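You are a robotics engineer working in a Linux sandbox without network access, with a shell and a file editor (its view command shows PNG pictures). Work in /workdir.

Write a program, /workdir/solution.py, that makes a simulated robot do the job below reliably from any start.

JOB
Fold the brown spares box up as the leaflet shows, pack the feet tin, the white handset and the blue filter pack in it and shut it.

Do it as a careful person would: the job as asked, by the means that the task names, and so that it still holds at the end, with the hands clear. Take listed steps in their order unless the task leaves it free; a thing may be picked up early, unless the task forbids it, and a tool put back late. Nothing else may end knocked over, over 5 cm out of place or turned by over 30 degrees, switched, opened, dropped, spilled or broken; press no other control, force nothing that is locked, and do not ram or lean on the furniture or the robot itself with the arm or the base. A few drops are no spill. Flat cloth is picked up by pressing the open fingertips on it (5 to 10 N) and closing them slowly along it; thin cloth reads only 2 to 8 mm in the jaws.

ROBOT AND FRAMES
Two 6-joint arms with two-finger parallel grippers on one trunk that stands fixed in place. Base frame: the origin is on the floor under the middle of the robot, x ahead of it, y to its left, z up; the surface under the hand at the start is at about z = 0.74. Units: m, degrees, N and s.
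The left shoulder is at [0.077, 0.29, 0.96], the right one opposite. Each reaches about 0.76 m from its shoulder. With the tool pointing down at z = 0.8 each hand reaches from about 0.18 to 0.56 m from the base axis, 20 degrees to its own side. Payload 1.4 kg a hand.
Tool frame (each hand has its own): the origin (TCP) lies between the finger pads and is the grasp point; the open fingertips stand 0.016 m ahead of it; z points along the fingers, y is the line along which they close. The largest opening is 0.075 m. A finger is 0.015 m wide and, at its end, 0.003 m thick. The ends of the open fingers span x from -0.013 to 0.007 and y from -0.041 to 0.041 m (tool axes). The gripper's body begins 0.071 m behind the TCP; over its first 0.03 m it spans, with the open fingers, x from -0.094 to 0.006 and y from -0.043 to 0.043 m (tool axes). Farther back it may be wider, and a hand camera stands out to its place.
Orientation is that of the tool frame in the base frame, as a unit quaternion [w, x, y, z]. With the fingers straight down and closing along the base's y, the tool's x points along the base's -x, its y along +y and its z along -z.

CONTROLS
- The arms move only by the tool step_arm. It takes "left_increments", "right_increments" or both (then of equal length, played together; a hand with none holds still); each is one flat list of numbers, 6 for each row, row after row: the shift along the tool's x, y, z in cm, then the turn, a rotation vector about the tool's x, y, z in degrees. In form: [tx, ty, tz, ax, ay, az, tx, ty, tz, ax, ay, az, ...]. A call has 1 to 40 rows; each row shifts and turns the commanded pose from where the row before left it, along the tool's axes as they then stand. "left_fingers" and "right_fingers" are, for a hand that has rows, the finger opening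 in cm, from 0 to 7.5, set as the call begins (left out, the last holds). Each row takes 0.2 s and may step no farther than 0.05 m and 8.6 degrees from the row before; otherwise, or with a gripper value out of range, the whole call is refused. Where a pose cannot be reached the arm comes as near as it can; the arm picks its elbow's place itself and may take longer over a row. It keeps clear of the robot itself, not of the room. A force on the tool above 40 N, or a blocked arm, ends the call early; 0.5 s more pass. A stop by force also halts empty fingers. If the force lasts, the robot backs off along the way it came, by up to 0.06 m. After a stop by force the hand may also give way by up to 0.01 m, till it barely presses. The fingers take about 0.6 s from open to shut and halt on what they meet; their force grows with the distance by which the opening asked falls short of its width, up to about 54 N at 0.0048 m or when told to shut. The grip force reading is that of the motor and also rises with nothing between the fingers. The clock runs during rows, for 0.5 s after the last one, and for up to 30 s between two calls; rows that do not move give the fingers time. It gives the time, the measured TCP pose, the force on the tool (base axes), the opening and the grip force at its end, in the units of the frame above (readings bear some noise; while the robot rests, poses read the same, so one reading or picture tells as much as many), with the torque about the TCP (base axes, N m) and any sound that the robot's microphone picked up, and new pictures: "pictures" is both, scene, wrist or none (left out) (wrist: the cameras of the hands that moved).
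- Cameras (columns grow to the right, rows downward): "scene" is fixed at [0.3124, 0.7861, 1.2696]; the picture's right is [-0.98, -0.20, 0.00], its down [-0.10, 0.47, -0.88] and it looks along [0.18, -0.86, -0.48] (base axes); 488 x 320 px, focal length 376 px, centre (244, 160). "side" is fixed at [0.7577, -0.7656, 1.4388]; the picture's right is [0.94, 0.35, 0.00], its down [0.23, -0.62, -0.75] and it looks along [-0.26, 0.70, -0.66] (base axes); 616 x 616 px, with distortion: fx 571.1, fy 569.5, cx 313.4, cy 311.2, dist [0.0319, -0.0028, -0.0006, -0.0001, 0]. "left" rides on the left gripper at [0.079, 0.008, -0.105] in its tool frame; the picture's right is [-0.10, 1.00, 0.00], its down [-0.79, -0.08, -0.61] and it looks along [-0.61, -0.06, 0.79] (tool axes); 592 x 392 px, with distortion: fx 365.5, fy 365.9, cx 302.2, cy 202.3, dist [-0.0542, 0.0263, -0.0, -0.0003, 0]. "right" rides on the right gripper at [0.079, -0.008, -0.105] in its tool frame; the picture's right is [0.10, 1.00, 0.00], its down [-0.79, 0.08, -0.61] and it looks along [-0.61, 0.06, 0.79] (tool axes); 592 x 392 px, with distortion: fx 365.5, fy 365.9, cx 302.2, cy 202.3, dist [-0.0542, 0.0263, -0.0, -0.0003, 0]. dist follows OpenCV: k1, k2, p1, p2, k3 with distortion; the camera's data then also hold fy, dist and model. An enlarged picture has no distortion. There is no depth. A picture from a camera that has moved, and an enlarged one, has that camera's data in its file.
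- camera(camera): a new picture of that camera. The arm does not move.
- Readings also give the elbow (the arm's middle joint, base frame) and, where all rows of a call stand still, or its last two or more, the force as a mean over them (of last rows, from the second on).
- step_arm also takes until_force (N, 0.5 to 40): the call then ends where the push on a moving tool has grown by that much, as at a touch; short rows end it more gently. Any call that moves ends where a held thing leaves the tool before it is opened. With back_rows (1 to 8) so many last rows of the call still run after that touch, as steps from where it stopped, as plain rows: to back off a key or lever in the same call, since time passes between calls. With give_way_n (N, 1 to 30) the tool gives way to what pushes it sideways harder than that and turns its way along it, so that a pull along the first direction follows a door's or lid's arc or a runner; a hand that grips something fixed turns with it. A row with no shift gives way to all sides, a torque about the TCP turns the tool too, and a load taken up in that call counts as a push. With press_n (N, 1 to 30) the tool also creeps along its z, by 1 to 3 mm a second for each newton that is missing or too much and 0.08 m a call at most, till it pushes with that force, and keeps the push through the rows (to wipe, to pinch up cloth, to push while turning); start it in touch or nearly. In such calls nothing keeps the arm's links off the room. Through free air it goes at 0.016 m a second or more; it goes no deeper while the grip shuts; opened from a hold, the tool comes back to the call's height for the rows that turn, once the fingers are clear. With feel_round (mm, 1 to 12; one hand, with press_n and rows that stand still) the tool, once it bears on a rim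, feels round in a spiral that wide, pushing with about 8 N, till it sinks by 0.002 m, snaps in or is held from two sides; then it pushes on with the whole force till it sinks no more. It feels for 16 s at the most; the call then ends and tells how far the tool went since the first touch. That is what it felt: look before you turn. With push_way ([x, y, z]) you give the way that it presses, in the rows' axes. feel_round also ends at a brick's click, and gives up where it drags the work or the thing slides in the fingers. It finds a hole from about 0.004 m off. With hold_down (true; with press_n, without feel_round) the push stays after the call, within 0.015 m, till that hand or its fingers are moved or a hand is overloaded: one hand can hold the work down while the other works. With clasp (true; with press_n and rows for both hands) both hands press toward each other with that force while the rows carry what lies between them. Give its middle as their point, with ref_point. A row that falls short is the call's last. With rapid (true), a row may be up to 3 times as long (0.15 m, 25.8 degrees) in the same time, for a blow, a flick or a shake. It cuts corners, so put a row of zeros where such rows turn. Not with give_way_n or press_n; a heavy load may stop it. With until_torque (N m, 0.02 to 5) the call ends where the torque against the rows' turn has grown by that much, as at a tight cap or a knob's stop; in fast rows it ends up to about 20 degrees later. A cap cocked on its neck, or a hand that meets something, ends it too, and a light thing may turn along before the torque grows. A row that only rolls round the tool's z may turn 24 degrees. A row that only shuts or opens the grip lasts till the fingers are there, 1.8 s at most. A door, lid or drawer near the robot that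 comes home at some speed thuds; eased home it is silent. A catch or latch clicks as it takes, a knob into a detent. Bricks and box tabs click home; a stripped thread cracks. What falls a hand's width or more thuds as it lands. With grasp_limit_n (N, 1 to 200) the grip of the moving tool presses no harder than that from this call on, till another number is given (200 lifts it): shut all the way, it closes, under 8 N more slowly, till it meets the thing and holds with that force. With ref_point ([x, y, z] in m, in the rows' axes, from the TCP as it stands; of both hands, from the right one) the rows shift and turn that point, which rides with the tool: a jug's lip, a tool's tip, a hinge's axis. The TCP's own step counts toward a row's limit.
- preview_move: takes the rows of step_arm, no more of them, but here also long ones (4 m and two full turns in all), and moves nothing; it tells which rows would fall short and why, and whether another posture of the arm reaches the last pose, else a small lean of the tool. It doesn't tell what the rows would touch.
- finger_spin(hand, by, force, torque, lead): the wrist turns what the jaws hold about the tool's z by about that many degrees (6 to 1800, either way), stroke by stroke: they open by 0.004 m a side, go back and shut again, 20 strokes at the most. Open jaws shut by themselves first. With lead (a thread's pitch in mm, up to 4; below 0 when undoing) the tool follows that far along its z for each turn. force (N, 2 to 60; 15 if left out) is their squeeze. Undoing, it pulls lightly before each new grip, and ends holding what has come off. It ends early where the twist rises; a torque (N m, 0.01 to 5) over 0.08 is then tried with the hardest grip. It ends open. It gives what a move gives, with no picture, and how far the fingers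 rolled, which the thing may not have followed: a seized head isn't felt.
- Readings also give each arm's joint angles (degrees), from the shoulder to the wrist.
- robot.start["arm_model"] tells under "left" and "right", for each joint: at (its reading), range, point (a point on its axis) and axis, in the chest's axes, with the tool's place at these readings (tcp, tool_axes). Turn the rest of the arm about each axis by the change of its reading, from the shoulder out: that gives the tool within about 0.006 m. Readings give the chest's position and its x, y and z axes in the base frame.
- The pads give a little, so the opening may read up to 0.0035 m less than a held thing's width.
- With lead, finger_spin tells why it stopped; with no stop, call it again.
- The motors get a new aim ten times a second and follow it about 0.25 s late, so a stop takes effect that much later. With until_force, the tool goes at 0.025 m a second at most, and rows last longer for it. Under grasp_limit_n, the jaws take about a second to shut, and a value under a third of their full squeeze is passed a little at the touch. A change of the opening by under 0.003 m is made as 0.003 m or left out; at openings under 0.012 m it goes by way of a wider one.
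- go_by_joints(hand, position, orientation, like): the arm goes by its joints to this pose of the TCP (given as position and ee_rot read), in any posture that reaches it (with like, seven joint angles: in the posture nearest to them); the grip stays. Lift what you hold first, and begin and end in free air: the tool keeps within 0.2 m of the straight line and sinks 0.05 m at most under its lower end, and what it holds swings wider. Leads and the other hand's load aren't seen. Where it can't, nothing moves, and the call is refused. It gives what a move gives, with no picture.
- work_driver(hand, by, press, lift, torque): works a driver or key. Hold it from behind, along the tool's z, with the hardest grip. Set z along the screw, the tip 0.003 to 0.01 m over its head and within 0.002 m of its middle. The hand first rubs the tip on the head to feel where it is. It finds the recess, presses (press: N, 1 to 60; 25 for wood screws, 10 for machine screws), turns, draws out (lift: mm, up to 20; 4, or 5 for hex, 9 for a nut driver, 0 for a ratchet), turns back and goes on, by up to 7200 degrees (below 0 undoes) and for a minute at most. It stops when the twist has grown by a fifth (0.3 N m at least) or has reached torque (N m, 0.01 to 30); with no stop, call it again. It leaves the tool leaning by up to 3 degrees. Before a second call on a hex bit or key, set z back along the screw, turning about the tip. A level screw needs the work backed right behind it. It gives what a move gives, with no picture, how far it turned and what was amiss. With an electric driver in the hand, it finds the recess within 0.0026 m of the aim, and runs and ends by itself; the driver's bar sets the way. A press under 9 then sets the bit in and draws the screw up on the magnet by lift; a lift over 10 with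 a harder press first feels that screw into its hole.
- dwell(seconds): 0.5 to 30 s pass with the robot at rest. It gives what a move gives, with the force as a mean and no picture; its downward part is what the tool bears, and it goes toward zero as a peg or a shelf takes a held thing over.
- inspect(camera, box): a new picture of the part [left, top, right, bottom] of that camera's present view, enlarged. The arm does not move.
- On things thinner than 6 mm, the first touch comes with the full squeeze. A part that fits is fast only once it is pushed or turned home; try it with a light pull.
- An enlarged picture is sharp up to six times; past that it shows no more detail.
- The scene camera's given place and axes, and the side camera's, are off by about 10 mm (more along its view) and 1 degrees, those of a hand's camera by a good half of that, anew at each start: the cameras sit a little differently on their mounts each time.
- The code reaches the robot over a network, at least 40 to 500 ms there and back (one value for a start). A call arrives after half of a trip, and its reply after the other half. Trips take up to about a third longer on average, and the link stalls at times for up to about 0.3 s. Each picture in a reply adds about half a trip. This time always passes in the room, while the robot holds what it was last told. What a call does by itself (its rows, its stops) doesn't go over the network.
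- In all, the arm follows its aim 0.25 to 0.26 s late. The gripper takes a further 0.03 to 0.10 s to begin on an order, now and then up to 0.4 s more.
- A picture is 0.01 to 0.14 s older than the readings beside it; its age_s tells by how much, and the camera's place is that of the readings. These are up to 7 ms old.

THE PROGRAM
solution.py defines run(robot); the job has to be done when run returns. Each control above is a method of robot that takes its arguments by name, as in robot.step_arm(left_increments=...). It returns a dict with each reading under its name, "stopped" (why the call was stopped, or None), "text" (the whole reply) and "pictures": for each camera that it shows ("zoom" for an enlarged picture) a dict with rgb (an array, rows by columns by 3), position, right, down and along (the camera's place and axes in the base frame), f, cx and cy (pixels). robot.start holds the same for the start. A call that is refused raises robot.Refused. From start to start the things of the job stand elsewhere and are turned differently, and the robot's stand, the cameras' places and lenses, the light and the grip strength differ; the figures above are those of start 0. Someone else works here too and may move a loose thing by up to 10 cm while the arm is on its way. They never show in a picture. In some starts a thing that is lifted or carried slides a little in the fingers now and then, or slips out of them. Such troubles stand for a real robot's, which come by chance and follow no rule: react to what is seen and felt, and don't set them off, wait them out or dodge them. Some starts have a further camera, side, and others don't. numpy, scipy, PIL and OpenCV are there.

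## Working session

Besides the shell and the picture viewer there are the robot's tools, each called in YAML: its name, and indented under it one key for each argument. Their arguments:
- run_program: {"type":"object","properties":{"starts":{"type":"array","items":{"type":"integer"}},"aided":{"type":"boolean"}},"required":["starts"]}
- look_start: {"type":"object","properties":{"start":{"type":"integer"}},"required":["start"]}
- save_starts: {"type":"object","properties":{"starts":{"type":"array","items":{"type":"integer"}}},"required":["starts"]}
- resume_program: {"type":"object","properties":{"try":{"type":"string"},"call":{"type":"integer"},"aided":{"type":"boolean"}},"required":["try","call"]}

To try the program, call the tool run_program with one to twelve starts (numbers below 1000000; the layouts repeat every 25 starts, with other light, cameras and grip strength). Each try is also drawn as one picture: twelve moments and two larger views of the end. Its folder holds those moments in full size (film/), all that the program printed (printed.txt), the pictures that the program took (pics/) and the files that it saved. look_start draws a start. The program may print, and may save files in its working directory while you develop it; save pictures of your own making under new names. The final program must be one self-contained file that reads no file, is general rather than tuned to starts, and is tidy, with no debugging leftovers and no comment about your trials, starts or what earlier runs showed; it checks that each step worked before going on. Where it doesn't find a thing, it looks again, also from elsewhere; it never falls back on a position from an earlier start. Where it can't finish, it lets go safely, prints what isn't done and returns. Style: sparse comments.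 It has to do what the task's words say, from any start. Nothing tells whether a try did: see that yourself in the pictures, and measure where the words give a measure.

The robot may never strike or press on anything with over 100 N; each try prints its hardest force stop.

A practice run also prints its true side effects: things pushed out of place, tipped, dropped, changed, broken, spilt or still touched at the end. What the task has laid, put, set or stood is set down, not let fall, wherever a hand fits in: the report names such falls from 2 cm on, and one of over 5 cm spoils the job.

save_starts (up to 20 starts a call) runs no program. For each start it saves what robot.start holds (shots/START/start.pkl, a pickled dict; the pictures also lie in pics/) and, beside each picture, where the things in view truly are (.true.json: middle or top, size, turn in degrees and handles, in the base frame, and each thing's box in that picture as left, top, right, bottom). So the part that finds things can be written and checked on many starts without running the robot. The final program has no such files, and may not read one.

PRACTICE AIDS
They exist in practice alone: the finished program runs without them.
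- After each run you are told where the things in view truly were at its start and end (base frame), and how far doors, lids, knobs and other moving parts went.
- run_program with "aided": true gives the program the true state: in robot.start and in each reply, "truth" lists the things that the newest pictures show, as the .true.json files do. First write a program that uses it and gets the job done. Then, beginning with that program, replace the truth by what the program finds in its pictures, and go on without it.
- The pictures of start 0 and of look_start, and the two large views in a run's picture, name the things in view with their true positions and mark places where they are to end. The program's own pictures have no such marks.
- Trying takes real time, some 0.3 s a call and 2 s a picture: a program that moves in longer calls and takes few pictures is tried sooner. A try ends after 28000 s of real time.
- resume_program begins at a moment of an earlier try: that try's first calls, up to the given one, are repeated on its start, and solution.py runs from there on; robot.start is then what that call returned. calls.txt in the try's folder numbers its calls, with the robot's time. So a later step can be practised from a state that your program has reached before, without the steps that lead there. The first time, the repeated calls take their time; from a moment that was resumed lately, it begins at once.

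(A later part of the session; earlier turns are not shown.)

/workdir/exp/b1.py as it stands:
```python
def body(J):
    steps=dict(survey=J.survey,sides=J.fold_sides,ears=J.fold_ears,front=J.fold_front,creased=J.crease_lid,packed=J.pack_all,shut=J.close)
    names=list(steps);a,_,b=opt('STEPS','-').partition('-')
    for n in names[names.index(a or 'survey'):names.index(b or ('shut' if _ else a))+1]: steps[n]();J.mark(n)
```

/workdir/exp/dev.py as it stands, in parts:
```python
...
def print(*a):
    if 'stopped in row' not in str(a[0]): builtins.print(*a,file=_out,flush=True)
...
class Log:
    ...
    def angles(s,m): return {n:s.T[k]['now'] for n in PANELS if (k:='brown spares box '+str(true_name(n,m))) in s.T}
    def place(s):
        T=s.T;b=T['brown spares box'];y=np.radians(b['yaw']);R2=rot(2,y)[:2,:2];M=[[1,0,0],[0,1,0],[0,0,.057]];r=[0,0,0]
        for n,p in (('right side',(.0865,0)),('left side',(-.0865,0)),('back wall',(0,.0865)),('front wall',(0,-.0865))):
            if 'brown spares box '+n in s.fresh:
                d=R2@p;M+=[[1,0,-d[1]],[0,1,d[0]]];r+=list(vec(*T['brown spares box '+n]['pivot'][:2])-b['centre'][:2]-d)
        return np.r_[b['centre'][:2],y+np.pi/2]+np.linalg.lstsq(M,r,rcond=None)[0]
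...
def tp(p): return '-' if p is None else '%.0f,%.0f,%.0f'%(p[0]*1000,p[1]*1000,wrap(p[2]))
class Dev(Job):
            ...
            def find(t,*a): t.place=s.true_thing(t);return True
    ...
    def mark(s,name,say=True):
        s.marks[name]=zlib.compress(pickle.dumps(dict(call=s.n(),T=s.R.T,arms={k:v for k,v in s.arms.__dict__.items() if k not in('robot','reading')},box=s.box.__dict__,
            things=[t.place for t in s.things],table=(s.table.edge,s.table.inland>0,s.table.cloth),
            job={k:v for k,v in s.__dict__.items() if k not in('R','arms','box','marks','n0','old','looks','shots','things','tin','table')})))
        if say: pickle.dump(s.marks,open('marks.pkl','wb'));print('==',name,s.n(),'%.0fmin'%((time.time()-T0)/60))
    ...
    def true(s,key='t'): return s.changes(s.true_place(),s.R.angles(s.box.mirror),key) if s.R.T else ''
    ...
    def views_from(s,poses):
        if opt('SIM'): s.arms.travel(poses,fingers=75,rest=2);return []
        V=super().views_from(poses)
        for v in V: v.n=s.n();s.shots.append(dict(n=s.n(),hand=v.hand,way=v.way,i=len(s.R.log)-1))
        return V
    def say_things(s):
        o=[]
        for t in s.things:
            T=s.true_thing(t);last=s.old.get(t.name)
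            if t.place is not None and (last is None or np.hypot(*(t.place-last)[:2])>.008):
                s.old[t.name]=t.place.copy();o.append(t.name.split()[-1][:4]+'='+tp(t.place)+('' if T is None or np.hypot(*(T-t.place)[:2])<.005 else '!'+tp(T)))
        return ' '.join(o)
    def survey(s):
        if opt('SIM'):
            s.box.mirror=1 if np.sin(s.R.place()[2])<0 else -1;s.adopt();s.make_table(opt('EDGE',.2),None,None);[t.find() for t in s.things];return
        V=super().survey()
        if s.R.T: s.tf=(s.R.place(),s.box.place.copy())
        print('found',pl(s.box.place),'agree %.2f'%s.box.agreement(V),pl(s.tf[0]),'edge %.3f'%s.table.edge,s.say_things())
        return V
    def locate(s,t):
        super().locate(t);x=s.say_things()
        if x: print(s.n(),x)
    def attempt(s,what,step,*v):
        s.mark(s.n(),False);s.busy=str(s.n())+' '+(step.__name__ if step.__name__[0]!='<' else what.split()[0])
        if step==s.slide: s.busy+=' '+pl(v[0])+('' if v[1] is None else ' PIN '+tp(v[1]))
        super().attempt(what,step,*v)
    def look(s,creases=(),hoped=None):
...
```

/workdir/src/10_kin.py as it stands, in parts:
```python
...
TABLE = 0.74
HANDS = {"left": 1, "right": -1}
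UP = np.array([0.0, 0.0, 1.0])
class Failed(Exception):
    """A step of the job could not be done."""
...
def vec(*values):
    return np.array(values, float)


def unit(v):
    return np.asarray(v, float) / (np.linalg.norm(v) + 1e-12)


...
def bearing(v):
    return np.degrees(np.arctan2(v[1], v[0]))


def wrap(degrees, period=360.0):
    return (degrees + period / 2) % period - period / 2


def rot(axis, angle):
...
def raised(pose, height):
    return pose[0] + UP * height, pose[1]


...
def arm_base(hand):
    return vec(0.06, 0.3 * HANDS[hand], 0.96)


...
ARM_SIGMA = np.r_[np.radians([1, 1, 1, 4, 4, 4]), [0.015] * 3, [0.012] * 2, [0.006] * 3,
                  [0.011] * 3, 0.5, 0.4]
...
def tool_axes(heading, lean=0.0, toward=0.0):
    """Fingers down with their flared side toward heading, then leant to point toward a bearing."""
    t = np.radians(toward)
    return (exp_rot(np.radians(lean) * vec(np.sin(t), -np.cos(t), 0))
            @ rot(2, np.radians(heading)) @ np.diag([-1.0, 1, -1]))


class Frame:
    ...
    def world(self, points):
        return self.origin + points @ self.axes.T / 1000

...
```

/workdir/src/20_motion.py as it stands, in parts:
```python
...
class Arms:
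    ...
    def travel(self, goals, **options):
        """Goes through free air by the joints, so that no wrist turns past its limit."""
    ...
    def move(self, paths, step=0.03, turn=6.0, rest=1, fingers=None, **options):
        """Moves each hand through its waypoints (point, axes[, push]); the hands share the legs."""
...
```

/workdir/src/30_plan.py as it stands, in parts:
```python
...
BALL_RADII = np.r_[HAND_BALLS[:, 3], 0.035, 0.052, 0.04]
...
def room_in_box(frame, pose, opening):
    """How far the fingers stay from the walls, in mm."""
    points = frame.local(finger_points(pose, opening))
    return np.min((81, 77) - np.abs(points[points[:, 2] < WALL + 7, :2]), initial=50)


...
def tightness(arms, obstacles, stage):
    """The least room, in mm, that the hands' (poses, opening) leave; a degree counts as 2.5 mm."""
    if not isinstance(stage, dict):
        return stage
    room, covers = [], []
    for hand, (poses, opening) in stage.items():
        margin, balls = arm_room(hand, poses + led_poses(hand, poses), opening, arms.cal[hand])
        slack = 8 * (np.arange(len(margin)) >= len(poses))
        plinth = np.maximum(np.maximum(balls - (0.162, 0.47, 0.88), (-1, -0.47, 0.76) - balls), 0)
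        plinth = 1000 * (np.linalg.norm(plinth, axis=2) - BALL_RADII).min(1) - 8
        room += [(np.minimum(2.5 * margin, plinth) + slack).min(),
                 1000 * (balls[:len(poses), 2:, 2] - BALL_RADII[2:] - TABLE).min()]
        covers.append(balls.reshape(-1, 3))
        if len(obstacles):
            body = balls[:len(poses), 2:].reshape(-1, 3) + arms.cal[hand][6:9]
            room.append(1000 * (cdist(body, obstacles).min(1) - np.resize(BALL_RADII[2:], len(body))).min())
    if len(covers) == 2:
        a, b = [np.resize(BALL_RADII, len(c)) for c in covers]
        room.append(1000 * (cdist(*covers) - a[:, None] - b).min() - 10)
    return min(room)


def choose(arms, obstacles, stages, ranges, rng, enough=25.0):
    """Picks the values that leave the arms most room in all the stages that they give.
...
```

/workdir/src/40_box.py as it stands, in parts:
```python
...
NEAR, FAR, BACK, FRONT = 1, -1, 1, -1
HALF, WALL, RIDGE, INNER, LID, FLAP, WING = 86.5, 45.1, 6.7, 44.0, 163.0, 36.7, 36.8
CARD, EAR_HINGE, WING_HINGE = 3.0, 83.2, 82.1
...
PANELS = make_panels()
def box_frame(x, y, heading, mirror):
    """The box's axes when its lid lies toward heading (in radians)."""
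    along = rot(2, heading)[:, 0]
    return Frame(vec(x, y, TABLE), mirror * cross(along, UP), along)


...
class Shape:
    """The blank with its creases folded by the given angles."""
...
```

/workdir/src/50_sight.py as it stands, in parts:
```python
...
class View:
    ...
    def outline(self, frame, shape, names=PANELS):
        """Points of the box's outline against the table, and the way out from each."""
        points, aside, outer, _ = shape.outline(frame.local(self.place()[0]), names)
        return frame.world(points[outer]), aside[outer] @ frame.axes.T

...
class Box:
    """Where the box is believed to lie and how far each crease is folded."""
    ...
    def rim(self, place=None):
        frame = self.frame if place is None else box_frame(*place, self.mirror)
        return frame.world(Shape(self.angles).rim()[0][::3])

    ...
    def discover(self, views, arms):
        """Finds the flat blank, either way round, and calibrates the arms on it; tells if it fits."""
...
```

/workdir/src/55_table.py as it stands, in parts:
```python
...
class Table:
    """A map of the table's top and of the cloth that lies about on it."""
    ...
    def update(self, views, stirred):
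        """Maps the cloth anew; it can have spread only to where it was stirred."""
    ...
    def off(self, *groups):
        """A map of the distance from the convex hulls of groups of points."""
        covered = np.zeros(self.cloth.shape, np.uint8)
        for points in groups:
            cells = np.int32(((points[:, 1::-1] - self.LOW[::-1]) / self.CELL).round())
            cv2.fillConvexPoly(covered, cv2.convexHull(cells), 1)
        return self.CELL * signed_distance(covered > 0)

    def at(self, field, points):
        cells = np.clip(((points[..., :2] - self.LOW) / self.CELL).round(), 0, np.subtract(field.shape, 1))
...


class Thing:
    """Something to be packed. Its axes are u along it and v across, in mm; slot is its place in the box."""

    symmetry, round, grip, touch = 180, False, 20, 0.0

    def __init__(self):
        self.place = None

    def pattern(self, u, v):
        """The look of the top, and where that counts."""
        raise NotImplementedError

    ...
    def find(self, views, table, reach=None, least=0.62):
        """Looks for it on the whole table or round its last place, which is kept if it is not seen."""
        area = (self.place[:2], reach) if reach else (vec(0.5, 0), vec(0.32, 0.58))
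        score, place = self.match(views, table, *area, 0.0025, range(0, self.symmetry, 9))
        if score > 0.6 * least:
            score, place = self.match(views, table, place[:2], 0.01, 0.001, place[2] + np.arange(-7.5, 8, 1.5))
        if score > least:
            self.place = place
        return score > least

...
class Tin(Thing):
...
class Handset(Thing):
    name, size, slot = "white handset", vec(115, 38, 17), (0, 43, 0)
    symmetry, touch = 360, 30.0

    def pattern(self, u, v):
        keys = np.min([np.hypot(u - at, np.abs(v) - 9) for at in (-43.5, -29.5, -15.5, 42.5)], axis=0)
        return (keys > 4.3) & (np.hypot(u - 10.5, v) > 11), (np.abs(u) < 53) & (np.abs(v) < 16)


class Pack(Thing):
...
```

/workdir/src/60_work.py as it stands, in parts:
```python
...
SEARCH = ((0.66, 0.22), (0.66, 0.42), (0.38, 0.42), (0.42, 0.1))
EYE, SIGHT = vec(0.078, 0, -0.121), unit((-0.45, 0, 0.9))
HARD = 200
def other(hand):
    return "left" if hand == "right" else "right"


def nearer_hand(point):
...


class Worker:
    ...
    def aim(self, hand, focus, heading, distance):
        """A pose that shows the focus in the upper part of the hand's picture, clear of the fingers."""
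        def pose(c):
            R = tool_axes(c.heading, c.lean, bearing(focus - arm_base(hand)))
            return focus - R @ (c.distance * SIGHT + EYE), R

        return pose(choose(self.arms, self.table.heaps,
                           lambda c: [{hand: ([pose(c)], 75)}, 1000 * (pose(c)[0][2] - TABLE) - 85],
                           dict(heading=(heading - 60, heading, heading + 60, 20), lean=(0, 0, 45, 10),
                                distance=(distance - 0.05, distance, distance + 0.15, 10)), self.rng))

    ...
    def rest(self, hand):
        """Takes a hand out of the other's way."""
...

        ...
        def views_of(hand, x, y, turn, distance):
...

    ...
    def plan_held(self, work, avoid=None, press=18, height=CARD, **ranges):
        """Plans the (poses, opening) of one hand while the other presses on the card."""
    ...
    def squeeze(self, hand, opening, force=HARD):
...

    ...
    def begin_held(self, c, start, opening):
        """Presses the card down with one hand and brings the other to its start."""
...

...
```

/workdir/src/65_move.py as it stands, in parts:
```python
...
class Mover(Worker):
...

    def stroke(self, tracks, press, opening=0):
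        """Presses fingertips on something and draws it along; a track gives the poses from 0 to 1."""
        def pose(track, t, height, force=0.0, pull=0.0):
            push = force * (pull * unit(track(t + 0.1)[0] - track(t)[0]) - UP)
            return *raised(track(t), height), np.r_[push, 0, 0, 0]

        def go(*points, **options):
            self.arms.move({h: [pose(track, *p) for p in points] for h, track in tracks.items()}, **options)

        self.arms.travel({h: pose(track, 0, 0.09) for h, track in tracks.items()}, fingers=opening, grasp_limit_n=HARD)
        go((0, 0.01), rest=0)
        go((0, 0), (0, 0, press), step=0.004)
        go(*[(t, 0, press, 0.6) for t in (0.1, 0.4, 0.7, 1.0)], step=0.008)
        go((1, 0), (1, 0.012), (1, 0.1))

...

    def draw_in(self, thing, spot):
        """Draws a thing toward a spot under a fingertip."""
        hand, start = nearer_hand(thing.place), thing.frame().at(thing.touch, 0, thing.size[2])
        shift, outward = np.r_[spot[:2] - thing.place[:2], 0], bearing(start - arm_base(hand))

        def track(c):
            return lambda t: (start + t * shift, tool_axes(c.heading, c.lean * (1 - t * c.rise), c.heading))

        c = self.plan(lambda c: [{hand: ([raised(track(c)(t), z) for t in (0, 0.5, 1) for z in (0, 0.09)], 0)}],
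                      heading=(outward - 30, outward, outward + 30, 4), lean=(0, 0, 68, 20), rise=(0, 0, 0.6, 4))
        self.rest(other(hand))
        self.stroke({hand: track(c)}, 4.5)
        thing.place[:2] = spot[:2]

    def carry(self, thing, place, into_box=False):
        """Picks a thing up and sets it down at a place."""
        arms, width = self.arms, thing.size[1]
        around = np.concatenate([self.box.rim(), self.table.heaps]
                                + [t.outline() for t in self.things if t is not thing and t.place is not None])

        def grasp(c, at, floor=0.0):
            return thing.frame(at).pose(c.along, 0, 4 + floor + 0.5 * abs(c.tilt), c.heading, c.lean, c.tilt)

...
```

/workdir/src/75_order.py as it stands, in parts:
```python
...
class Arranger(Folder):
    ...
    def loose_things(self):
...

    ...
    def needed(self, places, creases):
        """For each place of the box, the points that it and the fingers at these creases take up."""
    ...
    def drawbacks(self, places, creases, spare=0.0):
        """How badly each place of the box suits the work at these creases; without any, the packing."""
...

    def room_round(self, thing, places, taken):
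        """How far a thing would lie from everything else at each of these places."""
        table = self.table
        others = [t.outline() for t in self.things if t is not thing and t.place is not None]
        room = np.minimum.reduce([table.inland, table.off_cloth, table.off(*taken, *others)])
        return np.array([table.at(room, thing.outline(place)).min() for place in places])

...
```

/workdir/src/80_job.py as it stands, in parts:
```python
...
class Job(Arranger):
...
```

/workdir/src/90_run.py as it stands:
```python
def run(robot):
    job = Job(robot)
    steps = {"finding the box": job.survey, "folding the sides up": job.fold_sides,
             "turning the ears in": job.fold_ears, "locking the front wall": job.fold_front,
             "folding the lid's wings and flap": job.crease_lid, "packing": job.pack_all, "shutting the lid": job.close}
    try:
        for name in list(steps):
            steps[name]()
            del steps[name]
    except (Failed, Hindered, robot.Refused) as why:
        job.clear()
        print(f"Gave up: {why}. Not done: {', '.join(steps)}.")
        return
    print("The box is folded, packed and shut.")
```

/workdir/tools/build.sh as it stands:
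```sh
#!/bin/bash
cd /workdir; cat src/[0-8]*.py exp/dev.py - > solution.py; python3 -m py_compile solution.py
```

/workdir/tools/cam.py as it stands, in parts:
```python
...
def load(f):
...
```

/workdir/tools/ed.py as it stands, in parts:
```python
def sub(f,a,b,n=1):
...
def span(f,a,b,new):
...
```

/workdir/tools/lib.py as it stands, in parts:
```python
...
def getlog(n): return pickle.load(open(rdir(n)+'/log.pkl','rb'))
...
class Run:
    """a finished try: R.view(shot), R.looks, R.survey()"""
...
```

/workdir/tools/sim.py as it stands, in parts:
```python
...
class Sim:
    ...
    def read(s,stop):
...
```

View /workdir/view/a.png

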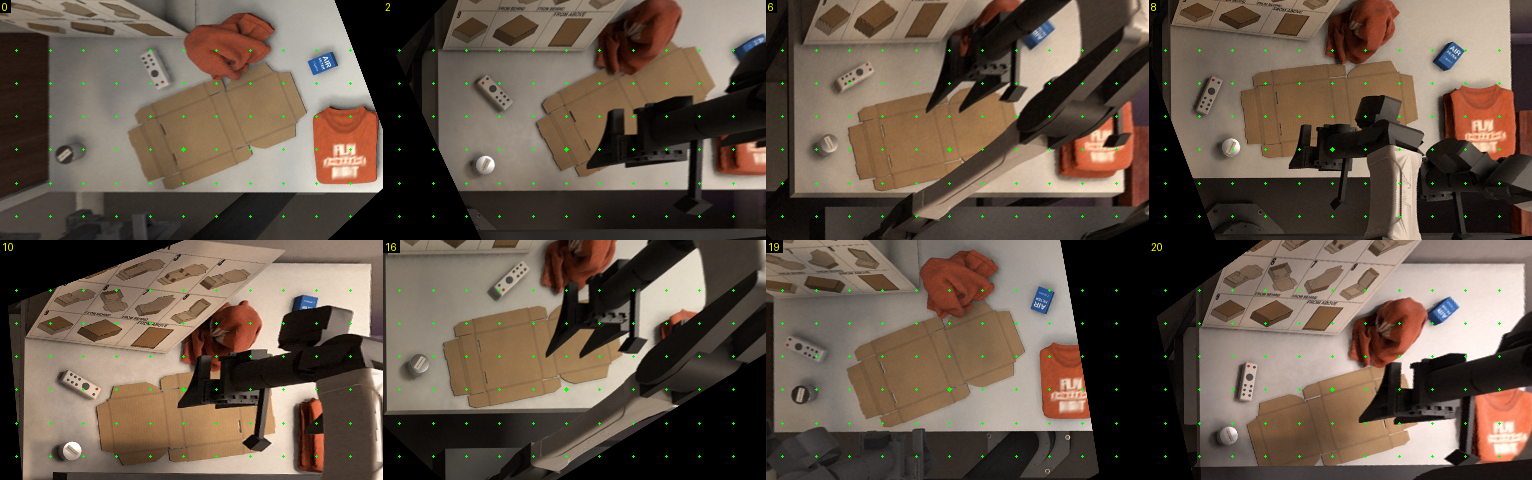

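```bash
cd /workdir; P=runs/057_start2/pics; python3 tools/mont.py view/b.png 3 0.8 $P/017_right.png $P/065_right.png $P/096_right.png $P/131_right.png $P/189_right.png $P/246_right.png; python3 - <<'E'
import pickle,zlib
M=pickle.load(open('/workdir/runs/057_start2/marks.pkl','rb'))
for k,m in list(M.items())[:12]:
    T=pickle.loads(zlib.decompress(m))['T'];print(k,{a:b for a,b in T.get('orange t-shirt',{}).items() if a in('centre','size','top')})
for s in (0,10,6):
  L=pickle.load(open(f'/workdir/runs/057_start{s}/log.pkl','rb'))
  c=[(i,t) for i,(n,k,r) in enumerate(L) for t in r.get('truth',[]) if t['name']=='orange t-shirt']
  print(s,[(i,t.get('centre')) for i,t in c[::len(c)//5]])
print(c[0])
E
```

```text
survey {}
0 [(30, [0.713, -0.171, 0.772]), (49, [0.71, -0.17, 0.768]), (74, [0.708, -0.171, 0.768]), (777, [0.708, -0.171, 0.768]), (1048, [0.708, -0.171, 0.768]), (1092, [0.708, -0.171, 0.768])]
10 [(32, [0.563, -0.071, 0.772]), (99, [0.561, -0.07, 0.768]), (162, [0.561, -0.07, 0.768]), (552, [0.588, -0.059, 0.766]), (995, [0.588, -0.059, 0.766]), (1066, [0.588, -0.059, 0.766])]
6 [(807, [0.713, -0.121, 0.772]), (858, [0.713, -0.121, 0.772]), (1235, [0.713, -0.121, 0.772]), (1332, [0.713, -0.121, 0.772]), (1491, [0.713, -0.121, 0.772]), (1656, [0.713, -0.121, 0.772])]
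(807, {'name': 'orange t-shirt', 'centre': [0.713, -0.121, 0.772], 'corners': [[0.76, -0.239, 0.748], [0.812, -0.165, 0.742], [0.642, -0.022, 0.744], [0.612, -0.07, 0.744]], 'top_z': 0.851, 'own_corners': [[0.634, -0.126, 0.741], [0.706, -0.117, 0.741], [0.762, -0.219, 0.741], [0.658, -0.044, 0.741]], 'lies_open': 0.2, 'neck': [0.797, -0.143, 0.745]})
```

View /workdir/view/b.png

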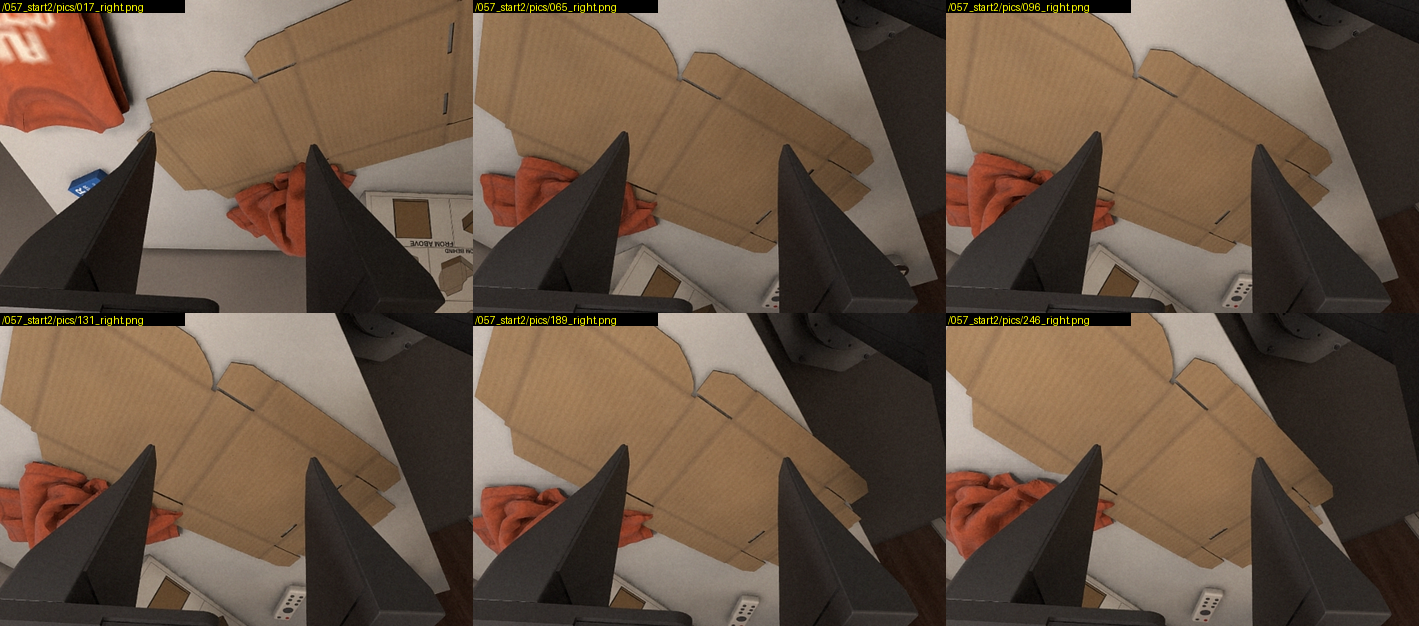

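```bash
cd /workdir; export OMP_NUM_THREADS=1; cp -r src old/src_057; cat tools/ed.py; python3 - <<'E'
exec(open('/workdir/tools/lib.py').read())
L=getlog('057.6')
for i in (1241,1243): r=L[i][2];print(i,r['stopped'],r['right_force'],r['right_joint angles'],r['right_position'],len(L[i][1]['right_increments'])//6)
L=getlog('057.10')
for n,k,r in L[-6:]: print(n,r['text'][:300] if n=='preview_move' else r['left_position'])
# gap between blank and folded shirt
for s in range(25):
    T={}
    for f in glob.glob(f'shots/{s}/pics/*.true.json'):
        d=json.load(open(f)); d=d if isinstance(d,list) else d.get('things',d)
        for t in d: T[t['name']]=t
    b=T['brown spares box'];B=Box();B.place=vec(*b['centre'][:2],np.radians(b['yaw']+90));rim=B.rim()
    t=T.get('folded orange t-shirt')
    if t:
        C=np.float32(t['corners'])[:,:2]*1000;print(s,'%.0f'%min(-cv2.pointPolygonTest(cv2.convexHull(C),tuple(p[:2]*1000),True) for p in rim),t['top_z'],end=' | ')
E
```

```text
def sub(f,a,b,n=1):
    import glob;f=glob.glob('/workdir/src/'+f+'*')[0] if f[0].isdigit() else f
    s=open(f).read();assert a in s,(f,a);open(f,'w').write(s.replace(a,b) if n==0 else s.replace(a,b,n))
def span(f,a,b,new):
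    import glob;f=glob.glob('/workdir/src/'+f+'*')[0] if f[0].isdigit() else f
    s=open(f).read();i=s.index(a);j=s.index(b,i) if b else len(s);open(f,'w').write(s[:i]+new+s[j:])
1241 None [0.3, 0.0, 6.3] [-0.9, 72.6, 0.0, 49.8, 3.9, 87.9, 0.8] [0.7385, -0.3044, 0.7803] 6
1243 stopped in row 7 (right hand): the force on the tool passed its limit at 40 N (the readings are from after the stop); the commanded pose is now the measured one [0.1, -0.6, 1.0] [-0.8, 63.5, 0.0, 70.2, -3.9, 87.9, 0.7] [0.6911, -0.3021, 0.7642] 28
preview_move every row is in reach
step_arm [0.3695, 0.2353, 0.9505]
preview_move left hand would fall short: row 15 (row 15: the arm would meet the robot's body; short by 0.022 m and 6.0 degrees; no clear posture reaches the last pose from here; it does with the tool turned by [-14.0, 6.0, 2.0] degrees about the base axes)
step_arm [0.3693, 0.235, 0.9505]
step_arm [0.3694, 0.2349, 0.9505]
step_arm [0.3694, 0.2349, 0.9506]Traceback (most recent call last):
  File "<stdin>", line 15, in <module>
KeyError: 'corners'
```

```bash
cd /workdir; export OMP_NUM_THREADS=1; python3 - <<'E'
exec(open('/workdir/tools/lib.py').read())
for s in range(25):
    T={}
    for f in glob.glob(f'shots/{s}/pics/*.true.json'):
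        d=json.load(open(f)); d=d if isinstance(d,list) else d.get('things',d)
        for t in d: T[t['name']]=t
    b=T['brown spares box'];B=Box();B.place=vec(*b['centre'][:2],np.radians(b['yaw']+90));rim=B.rim()
    t=T.get('folded orange t-shirt')
    if s==0: print(t,T.get('leaflet'))
    if t:
        l=np.abs((rim[:,:2]-t['centre'][:2])@rot(2,np.radians(t['yaw']))[:2,:2])-vec(*t['size'][:2])/2;print(s,'%.0f'%(1000*l.max(1).min()),end=' | ')
print()
R=Run('057.10');W=Job.__new__(Job);W.arms=R.arms;W.rng=np.random.default_rng(0);W.table=SimpleNamespace(heaps=np.zeros((0,3)))
for x,y in ((.223,.354),(.254,.312),(.2,.45),(.2,.25),(.288,.267)):
    focus=vec(x,y,TABLE);hand='left';h=bearing(focus-arm_base(hand))
    for w in (60,130):
        def pose(c):
            R = tool_axes(c.heading, c.lean, bearing(focus - arm_base(hand)))
            return focus - R @ (c.distance * SIGHT + EYE), R
        c=choose(W.arms,W.table.heaps,lambda c: [{hand: ([pose(c)], 75)}, 1000 * (pose(c)[0][2] - TABLE) - 85],dict(heading=(h - w, h, h + w, 20), lean=(-30*(w>60), 0, 45, 10),distance=(.24,.29,.44, 10)), W.rng)
        print(x,y,w,{k:round(float(v),2) for k,v in vars(c).items()},pose(c)[0])
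E
```

```text
None None
23 97 | 
0.223 0.354 60 {'heading': 18.22, 'lean': 0.0, 'distance': 0.32, 'room': 27.1} [0.16 0.33 0.91]
0.223 0.354 130 {'heading': 18.59, 'lean': -3.99, 'distance': 0.32, 'room': 25.01} [0.17 0.34 0.91]
0.254 0.312 60 {'heading': 3.54, 'lean': 0.0, 'distance': 0.29, 'room': 37.93} [0.2  0.31 0.88]
0.254 0.312 130 {'heading': 3.54, 'lean': 0.0, 'distance': 0.29, 'room': 37.93} [0.2  0.31 0.88]
0.2 0.45 60 {'heading': 47.05, 'lean': 0.0, 'distance': 0.32, 'room': 25.16} [0.16 0.4  0.91]
0.2 0.45 130 {'heading': 48.19, 'lean': -1.75, 'distance': 0.32, 'room': 25.73} [0.16 0.41 0.91]
0.2 0.25 60 {'heading': -20.65, 'lean': 0.0, 'distance': 0.32, 'room': 26.29} [0.14 0.27 0.91]
0.2 0.25 130 {'heading': -19.82, 'lean': -2.1, 'distance': 0.32, 'room': 25.2} [0.14 0.27 0.91]
0.288 0.267 60 {'heading': -8.24, 'lean': 0.0, 'distance': 0.29, 'room': 48.94} [0.24 0.27 0.88]
0.288 0.267 130 {'heading': -8.24, 'lean': 0.0, 'distance': 0.29, 'room': 48.94} [0.24 0.27 0.88]
```

```bash
cd /workdir; export OMP_NUM_THREADS=1; python3 - <<'E'
exec(open('tools/ed.py').read())
sub('30','''        room += [(np.minimum(2.5 * margin, plinth) + slack).min(),''','''        shoulder = 1000 * (np.linalg.norm((balls - arm_base(hand))[:, :-2, :2], axis=2) - BALL_RADII[:-2]).min(1) - 55
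        room += [(np.minimum.reduce([2.5 * margin, plinth, shoulder]) + slack).min(),''')
sub('60','lean=(0, 0, 45, 10),\n','lean=(-30, 0, 45, 10),\n')
sub('55','''        area = (self.place[:2], reach)''','''        if not views:
            return False
        area = (self.place[:2], reach)''')
sub('55','symmetry, round, grip, touch = 180, False, 20, 0.0','symmetry, round, grip = 180, False, 20')
sub('55','symmetry, touch = 360, 30.0','symmetry = 360')
span('65','    def draw_in','    def carry','''    def draw_in(self, thing, spot):
        """Hooks the fingertips over the far edge of a thing and draws it toward a spot."""
        hand, frame, shift = nearer_hand(thing.place), thing.frame(), np.r_[spot[:2] - thing.place[:2], 0]
        away = -unit(shift) @ frame.axes[:, :2]
        edge = np.min(thing.size[:2] / 2 / (1 if thing.round else np.abs(away) + 1e-6))
        start = frame.at(*(edge + 13) * away, thing.size[2] - 4)
        outward = bearing(start - arm_base(hand))

        def track(c):
            return lambda t: (start + t * shift, tool_axes(c.heading, c.lean * (1 - t * c.rise), outward))

        c = self.plan(lambda c: [{hand: ([raised(track(c)(t), z) for t in (0, 0.5, 1) for z in (0, 0.09)], 0)}],
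                      heading=(outward - 112, outward, outward + 112, 6), lean=(0, 0, 64, 25), rise=(0, 0.5, 0.7, 4))
        self.rest(other(hand))
        self.stroke({hand: track(c)}, 3)
        thing.place[:2] += 0.7 * shift[:2]

''')
E
cat > /tmp/t1.py <<'E'
exec(open('/workdir/tools/lib.py').read())
R=Run('057.6');W=Job.__new__(Job);W.arms=R.arms;W.rng=np.random.default_rng(0);W.table=SimpleNamespace(heaps=np.zeros((0,3)));W.box=Box();W.box.place=vec(.4,.1,-np.pi/2);W.things=[]
for n in ('front','ridge','inner',('side',1),('side',-1)): W.box.angles[n]=90
class Stop(Exception):pass
def plan(stages,least=-10,**r):
    c=choose(W.arms,W.table.heaps,stages,r,W.rng);print('   ',{k:round(float(v),1) for k,v in vars(c).items() if not isinstance(v,str)});raise Stop
W.plan=plan
def tr(f,*a):
    try: f(*a)
    except Stop: pass
for x,y in ((.223,.354),(.254,.312),(.2,.45)):
    focus=vec(x,y,TABLE);print(x,y,W.aim('left',focus,bearing(focus-arm_base('left')),.29))
    t=Tin();t.place=vec(x,y,0);tr(W.carry,t,vec(.43,.125,0),True)
for x,y,th in ((.748,-.3,-49),(.747,-.378,24),(.751,-.213,90),(.683,-.515,-40),(.681,-.163,-58),(.62,-.3,-78)):
    t=Pack();v=vec(x,y)-(.06,-.3);t.place=vec(x,y,th+bearing(v));print(x,y,th);tr(W.draw_in,t,vec(.06,-.3)+.47*unit(v))
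E
python3 /tmp/t1.py
```

```text
0.223 0.354 (array([0.2 , 0.35, 0.9 ]), array([[-0.91, -0.33, -0.23],
       [-0.33,  0.94, -0.08],
       [ 0.25,  0.01, -0.97]]))
    {'lean': -24.8, 'tilt': -3.1, 'spin': -12.1, 'turn': -142.4, 'along': 0.0, 'heading': 0.0, 'room': 17.7}
0.254 0.312 (array([0.23, 0.31, 0.88]), array([[-0.99, -0.08, -0.15],
       [-0.08,  1.  , -0.01],
       [ 0.15,  0.  , -0.99]]))
    {'lean': -14.8, 'tilt': 2.3, 'spin': 28.8, 'turn': -133.0, 'along': 0.0, 'heading': 0.0, 'room': 25.5}
0.2 0.45 (array([0.18, 0.44, 0.9 ]), array([[-0.72, -0.68, -0.16],
       [-0.66,  0.73, -0.17],
       [ 0.23, -0.02, -0.97]]))
    {'lean': -27.1, 'tilt': 4.5, 'spin': 45.7, 'turn': -138.2, 'along': 0.0, 'heading': 0.0, 'room': 14.3}
0.748 -0.3 -49
    {'heading': 97.1, 'lean': 55.8, 'rise': 0.5, 'room': 21.6}
0.747 -0.378 24
    {'heading': -102.2, 'lean': 60.5, 'rise': 0.5, 'room': 16.6}
0.751 -0.213 90
    {'heading': 104.4, 'lean': 55.8, 'rise': 0.5, 'room': 20.7}
0.683 -0.515 -40
    {'heading': -102.1, 'lean': 49.9, 'rise': 0.5, 'room': 24.9}
0.681 -0.163 -58
    {'heading': 112.6, 'lean': 38.3, 'rise': 0.5, 'room': 25.1}
0.62 -0.3 -78
    {'heading': 16.5, 'lean': 31.0, 'rise': 0.5, 'room': 26.5}
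```

```bash
cd /workdir; export OMP_NUM_THREADS=1; python3 - <<'E'
exec(open('tools/ed.py').read())
span('65','    def stroke','    def draw_in','''    def stroke(self, tracks, press):
        """Presses fingertips on something and draws it along; a track gives the poses from 0 to 1."""
        def pose(track, t, height, force=0.0, pull=0.0):
            push = force * (pull * unit(track(t + 0.1)[0] - track(t)[0]) - UP)
            return *raised(track(t), height), np.r_[push, 0, 0, 0]

        def go(*points, **options):
            self.arms.move({h: [pose(track, *p) for p in points] for h, track in tracks.items()}, **options)

        self.arms.travel({h: pose(track, 0, 0.09) for h, track in tracks.items()}, fingers=0, grasp_limit_n=HARD)
        go((0, 0.012), rest=0)
        go((0, 0), (0, 0, press), step=0.004)
        go(*[(t, 0, press, 0.6) for t in (0.1, 0.4, 0.7, 1.0)], step=0.008)
        go((1, 0), (1, 0.012), (1, 0.1))

    def slide(self, place):
        """Slides the box to a place with both hands."""
        box, start, change = self.box, self.box.place, place - self.box.place
        change[2] = wrap(change[2], 2 * np.pi)

        def track(c):
            def pose(t):
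                heading = c.heading + t * np.degrees(change[2])
                return (box_frame(*(start + change * t), box.mirror).at(c.x, c.y, CARD),
                        tool_axes(heading, c.lean, heading))
            return pose

        def stages(c):
            yield {c.hand: ([raised(track(c)(0), 0.08), raised(track(c)(1), 0.08), track(c)(1)], 0)}
            if c.y < HALF and max(box.angles["side", k] for k in (NEAR, FAR)) > 30:
                yield room_in_box(box.frame, track(c)(0), 0) + 15

        posture = dict(x=(-20, 25, 50, 2), heading=(-80, 0, 80, 4), lean=(0, 0, 45, 15))
        plans = [self.plan(stages, hand={self.front_hand: 0}, y=(-50, -30, 10, 2), **posture),
                 self.plan(stages, hand={self.back_hand: 0}, y=(180, 230, 265, 2), **posture)]
        box.place = start + 0.85 * change
        self.stroke({c.hand: track(c) for c in plans}, 8)

    def lift_hem(self, spot, shift):
        """Pinches cloth that lies on the blank and lays it back, while the other hand holds the blank."""
        def pose(c, t, height, press=0.0):
            return (spot + t * shift + (height + CARD) / 1000 * UP, tool_axes(c.heading, c.lean, c.heading),
                    vec(0, 0, -press, 0, 0, 0))

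        def work(c):
            return [pose(c, 0, 90), pose(c, 0, 0), pose(c, 1, 22), pose(c, 0.6, 100)], 45

        away = bearing(shift)
        c = self.plan_held(work, hand=dict.fromkeys(HANDS, 0), hold_y=(-45, 0, 260, 1),
                           heading=(away - 40, away, away + 40, 6), lean=(0, 28, 48, 6))
        self.rest(c.hand)
        self.begin_held(c, pose(c, 0, 90), 45)
        self.go(c.hand, pose(c, 0, 15), step=0.02, rest=0)
        self.go(c.hand, pose(c, 0, 0), pose(c, 0, 0, 5), step=0.005)
        self.go(c.hand, pose(c, 0, 0, 5), fingers=0, grasp_limit_n=30, rest=6)
        self.go(c.hand, pose(c, 0, 2), pose(c, 0.3, 14), pose(c, 1, 22), step=0.008, rest=3)
        self.squeeze(c.hand, 45)
        self.go(c.hand, pose(c, 1, 45), pose(c, 0.6, 100), step=0.015, rest=0)

''')
span('75','    def hem','    def room_round','''    def free_blank(self):
        """Takes cloth off the blank and draws the blank clear of it, watching that none comes along."""
        box, table = self.box, self.table
        for _ in range(8):
            shape = Shape(box.angles)
            off_blank = table.off(*[box.frame.world(shape.rim([name])[0]) for name in PANELS])
            cloth, lying_on = table.points[table.off_cloth < -0.008], table.points[table.cloth & (off_blank < 0)]
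            if table.at(off_blank, cloth).min(initial=1) > 0.02:
                return
            touching = table.points[table.cloth & (off_blank < 0.02)]
            spot = cloth[np.argmin(table.at(off_blank, cloth) + 0.15 * cdist(cloth, touching).mean(1))]
            if len(lying_on) > 5:
                bulk = cloth[np.linalg.norm(cloth - spot, axis=1) < 0.12].mean(0)
                self.attempt("lifting cloth off the box", self.lift_hem, spot,
                             (0.045 - table.at(off_blank, spot)) * unit(bulk - spot))
            else:
                places = box.place + np.mgrid[-0.04:0.041:0.01, -0.03:0.031:0.01, -0.1:0.11:0.05].reshape(3, -1).T
                self.attempt("sliding the box", self.slide, places[np.argmin(self.drawbacks(places, (), 0.03))])
            table.update(self.look() + self.views_of(nearer_hand(spot), spot, 0.35), off_blank < 0.03)
        if len(lying_on) > 5:
            raise Failed("getting the cloth off the box")

    def settle(self, creases=()):
        """Slides the box to a better place if need be, and takes the things out of its way."""
        box, table = self.box, self.table
        places = np.mgrid[0.33:0.47:0.004, 0.02:0.22:0.008, -96:-83:2].reshape(3, -1).T
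        places *= (1, box.mirror, np.radians(box.mirror))
        for _ in range(10):
            best = places[np.argmin(self.drawbacks(places, creases, 0.003))]
            way = np.array([(*box.place[:2], wrap(box.place[2], 2 * np.pi)), best])
            staying = np.subtract(*self.drawbacks(way, creases)) < 4
            way = way[[0, 0]] if staying else way
            taken = [*self.needed(np.linspace(*way, 12), ()), self.needed(way, creases)[1]]
            off_way = table.off(*taken)
            in_way = [thing for thing in self.loose_things() if table.at(off_way, thing.outline()).min() < 0.005]
            if in_way:
                self.locate(in_way[0])
                self.attempt("making room", self.park, in_way[0], taken + [self.needed(way, ["front", "back"])[1]])
                self.look()
            elif staying:
                return
            else:
                self.attempt("sliding the box", self.slide, best)
                table.update(self.look(), off_way < 0.02)

''')
span('60','    def locate','    def plan(','''    def views_of(self, hand, spot, distance, turn=0.0):
        focus = vec(*spot[:2], TABLE)
        self.rest(other(hand))
        return self.views_from({hand: self.aim(hand, focus, bearing(focus - arm_base(hand)) + turn, distance)})

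    def locate(self, thing):
        """Looks for a thing where it last lay, then all over the table."""
        for turn in (0, -40, 40):
            if thing.place is not None:
                if thing.find(self.views_of(nearer_hand(thing.place), thing.place, 0.29, turn), self.table, 0.11):
                    return
            views = [view for hand, k in HANDS.items() for x, y in SEARCH
                     for view in self.views_of(hand, (x, k * y), 0.35, k * turn)]
            if thing.find(views, self.table):
                return
        raise Failed(f"finding the {thing.name}")

''')
sub('90','''"folding the sides up": job.fold_sides,''','''"freeing it": job.free_blank, "folding the sides up": job.fold_sides,''')
sub('exp/dev.py',"""+('' if v[1] is None else ' PIN '+tp(v[1]))""","""
        if step==s.lift_hem: s.busy+=' %.0f,%.0f by %.0f,%.0f'%(*1000*v[0][:2],*1000*v[1][:2])""")
sub('exp/dev.py',"""        return ' '.join(o)
""","""        for n in ('orange t-shirt','folded orange t-shirt'):
            if n in s.R.T:
                c=1000*vec(*s.R.T[n]['centre'][:2]);d=c-s.old.setdefault(n,c)
                if np.hypot(*d-s.old.get(n+'d',0))>4: s.old[n+'d']=d;o.append('%s%+.0f%+.0f'%(n[:4].upper(),*d))
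        return ' '.join(o)
""")
sub('exp/b1.py','sides=J.fold_sides','free=J.free_blank,sides=J.fold_sides')
open('exp/h1.py','w').write('''LIMIT=16
def body(J):
    J.survey();J.mark('survey');pack=J.things[2];n=J.n()
    J.free_blank();J.mark('free')
    if J.n()>n: J.settle([('side',FAR)]);J.mark('placed');J.views_of('right',(.65,-.1),.35);print(J.say_things())
    for t in J.things[:0:-1]:
        for _ in range(3):
            J.locate(t);b=arm_base(nearer_hand(t.place))[:2]
            if np.hypot(*(t.place[:2]-b))<.6: break
            J.attempt('x',J.fetch,t,vec(2,2,0));J.look()
''')
E
tools/build.sh < exp/h1.py; cat > /tmp/t2.py <<'E'
exec(open('/workdir/tools/lib.py').read())
class Stop(Exception):pass
for n in sys.argv[1:]:
    R=Run(n);W=Job.__new__(Job);W.arms=R.arms;W.rng=np.random.default_rng(0);V=R.survey();W.box=Box();R.arms.cal={h:0*ARM_SIGMA for h in HANDS};W.box.discover(V,R.arms);W.table=Table(V);W.things=[]
    def plan(stages,least=-10,**r):
        c=choose(W.arms,W.table.heaps,stages,r,W.rng);print('   ',{k:v if isinstance(v,str) else round(float(v)) for k,v in vars(c).items() if k!='hold'});raise Stop
    W.plan=plan
    def attempt(w,f,*a): print(n,W.box.place,w,*a);f(*a)
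    W.attempt=attempt
    try: W.free_blank();print(n,'free')
    except Stop: pass
E
(python3 /tmp/t2.py 057.0 057.10 057.6 &  python3 /tmp/t2.py 057.16 057.20 057.21; wait)
```

```text
057.0 [ 0.46 -0.05 -1.18] lifting cloth off the box [ 0.63 -0.17  0.74] [0.06 0.01 0.  ]
    {'hold_x': 0, 'hold_heading': 189, 'hold_lean_x': -1, 'hold_lean_y': 3, 'hand': 'right', 'hold_y': -13, 'heading': 9, 'lean': 41, 'room': 25}
057.10 [ 0.33 -0.07  1.69] lifting cloth off the box [ 0.46 -0.08  0.74] [0.05 0.   0.  ]
    {'hold_x': -4, 'hold_heading': 172, 'hold_lean_x': 0, 'hold_lean_y': -2, 'hand': 'right', 'hold_y': 147, 'heading': 4, 'lean': 28, 'room': 27}
057.6 [ 0.42  0.07 -1.36] sliding the box [ 0.4   0.07 -1.46]
    {'hand': 'left', 'y': -30, 'x': 25, 'heading': 0, 'lean': 0, 'room': 66}
057.16 free
057.20 [ 0.31 -0.09  1.84] lifting cloth off the box [ 0.47 -0.17  0.74] [0.05 0.01 0.  ]
    {'hold_x': 2, 'hold_heading': 164, 'hold_lean_x': 6, 'hold_lean_y': 1, 'hand': 'right', 'hold_y': 87, 'heading': 9, 'lean': 28, 'room': 29}
057.21 free
```

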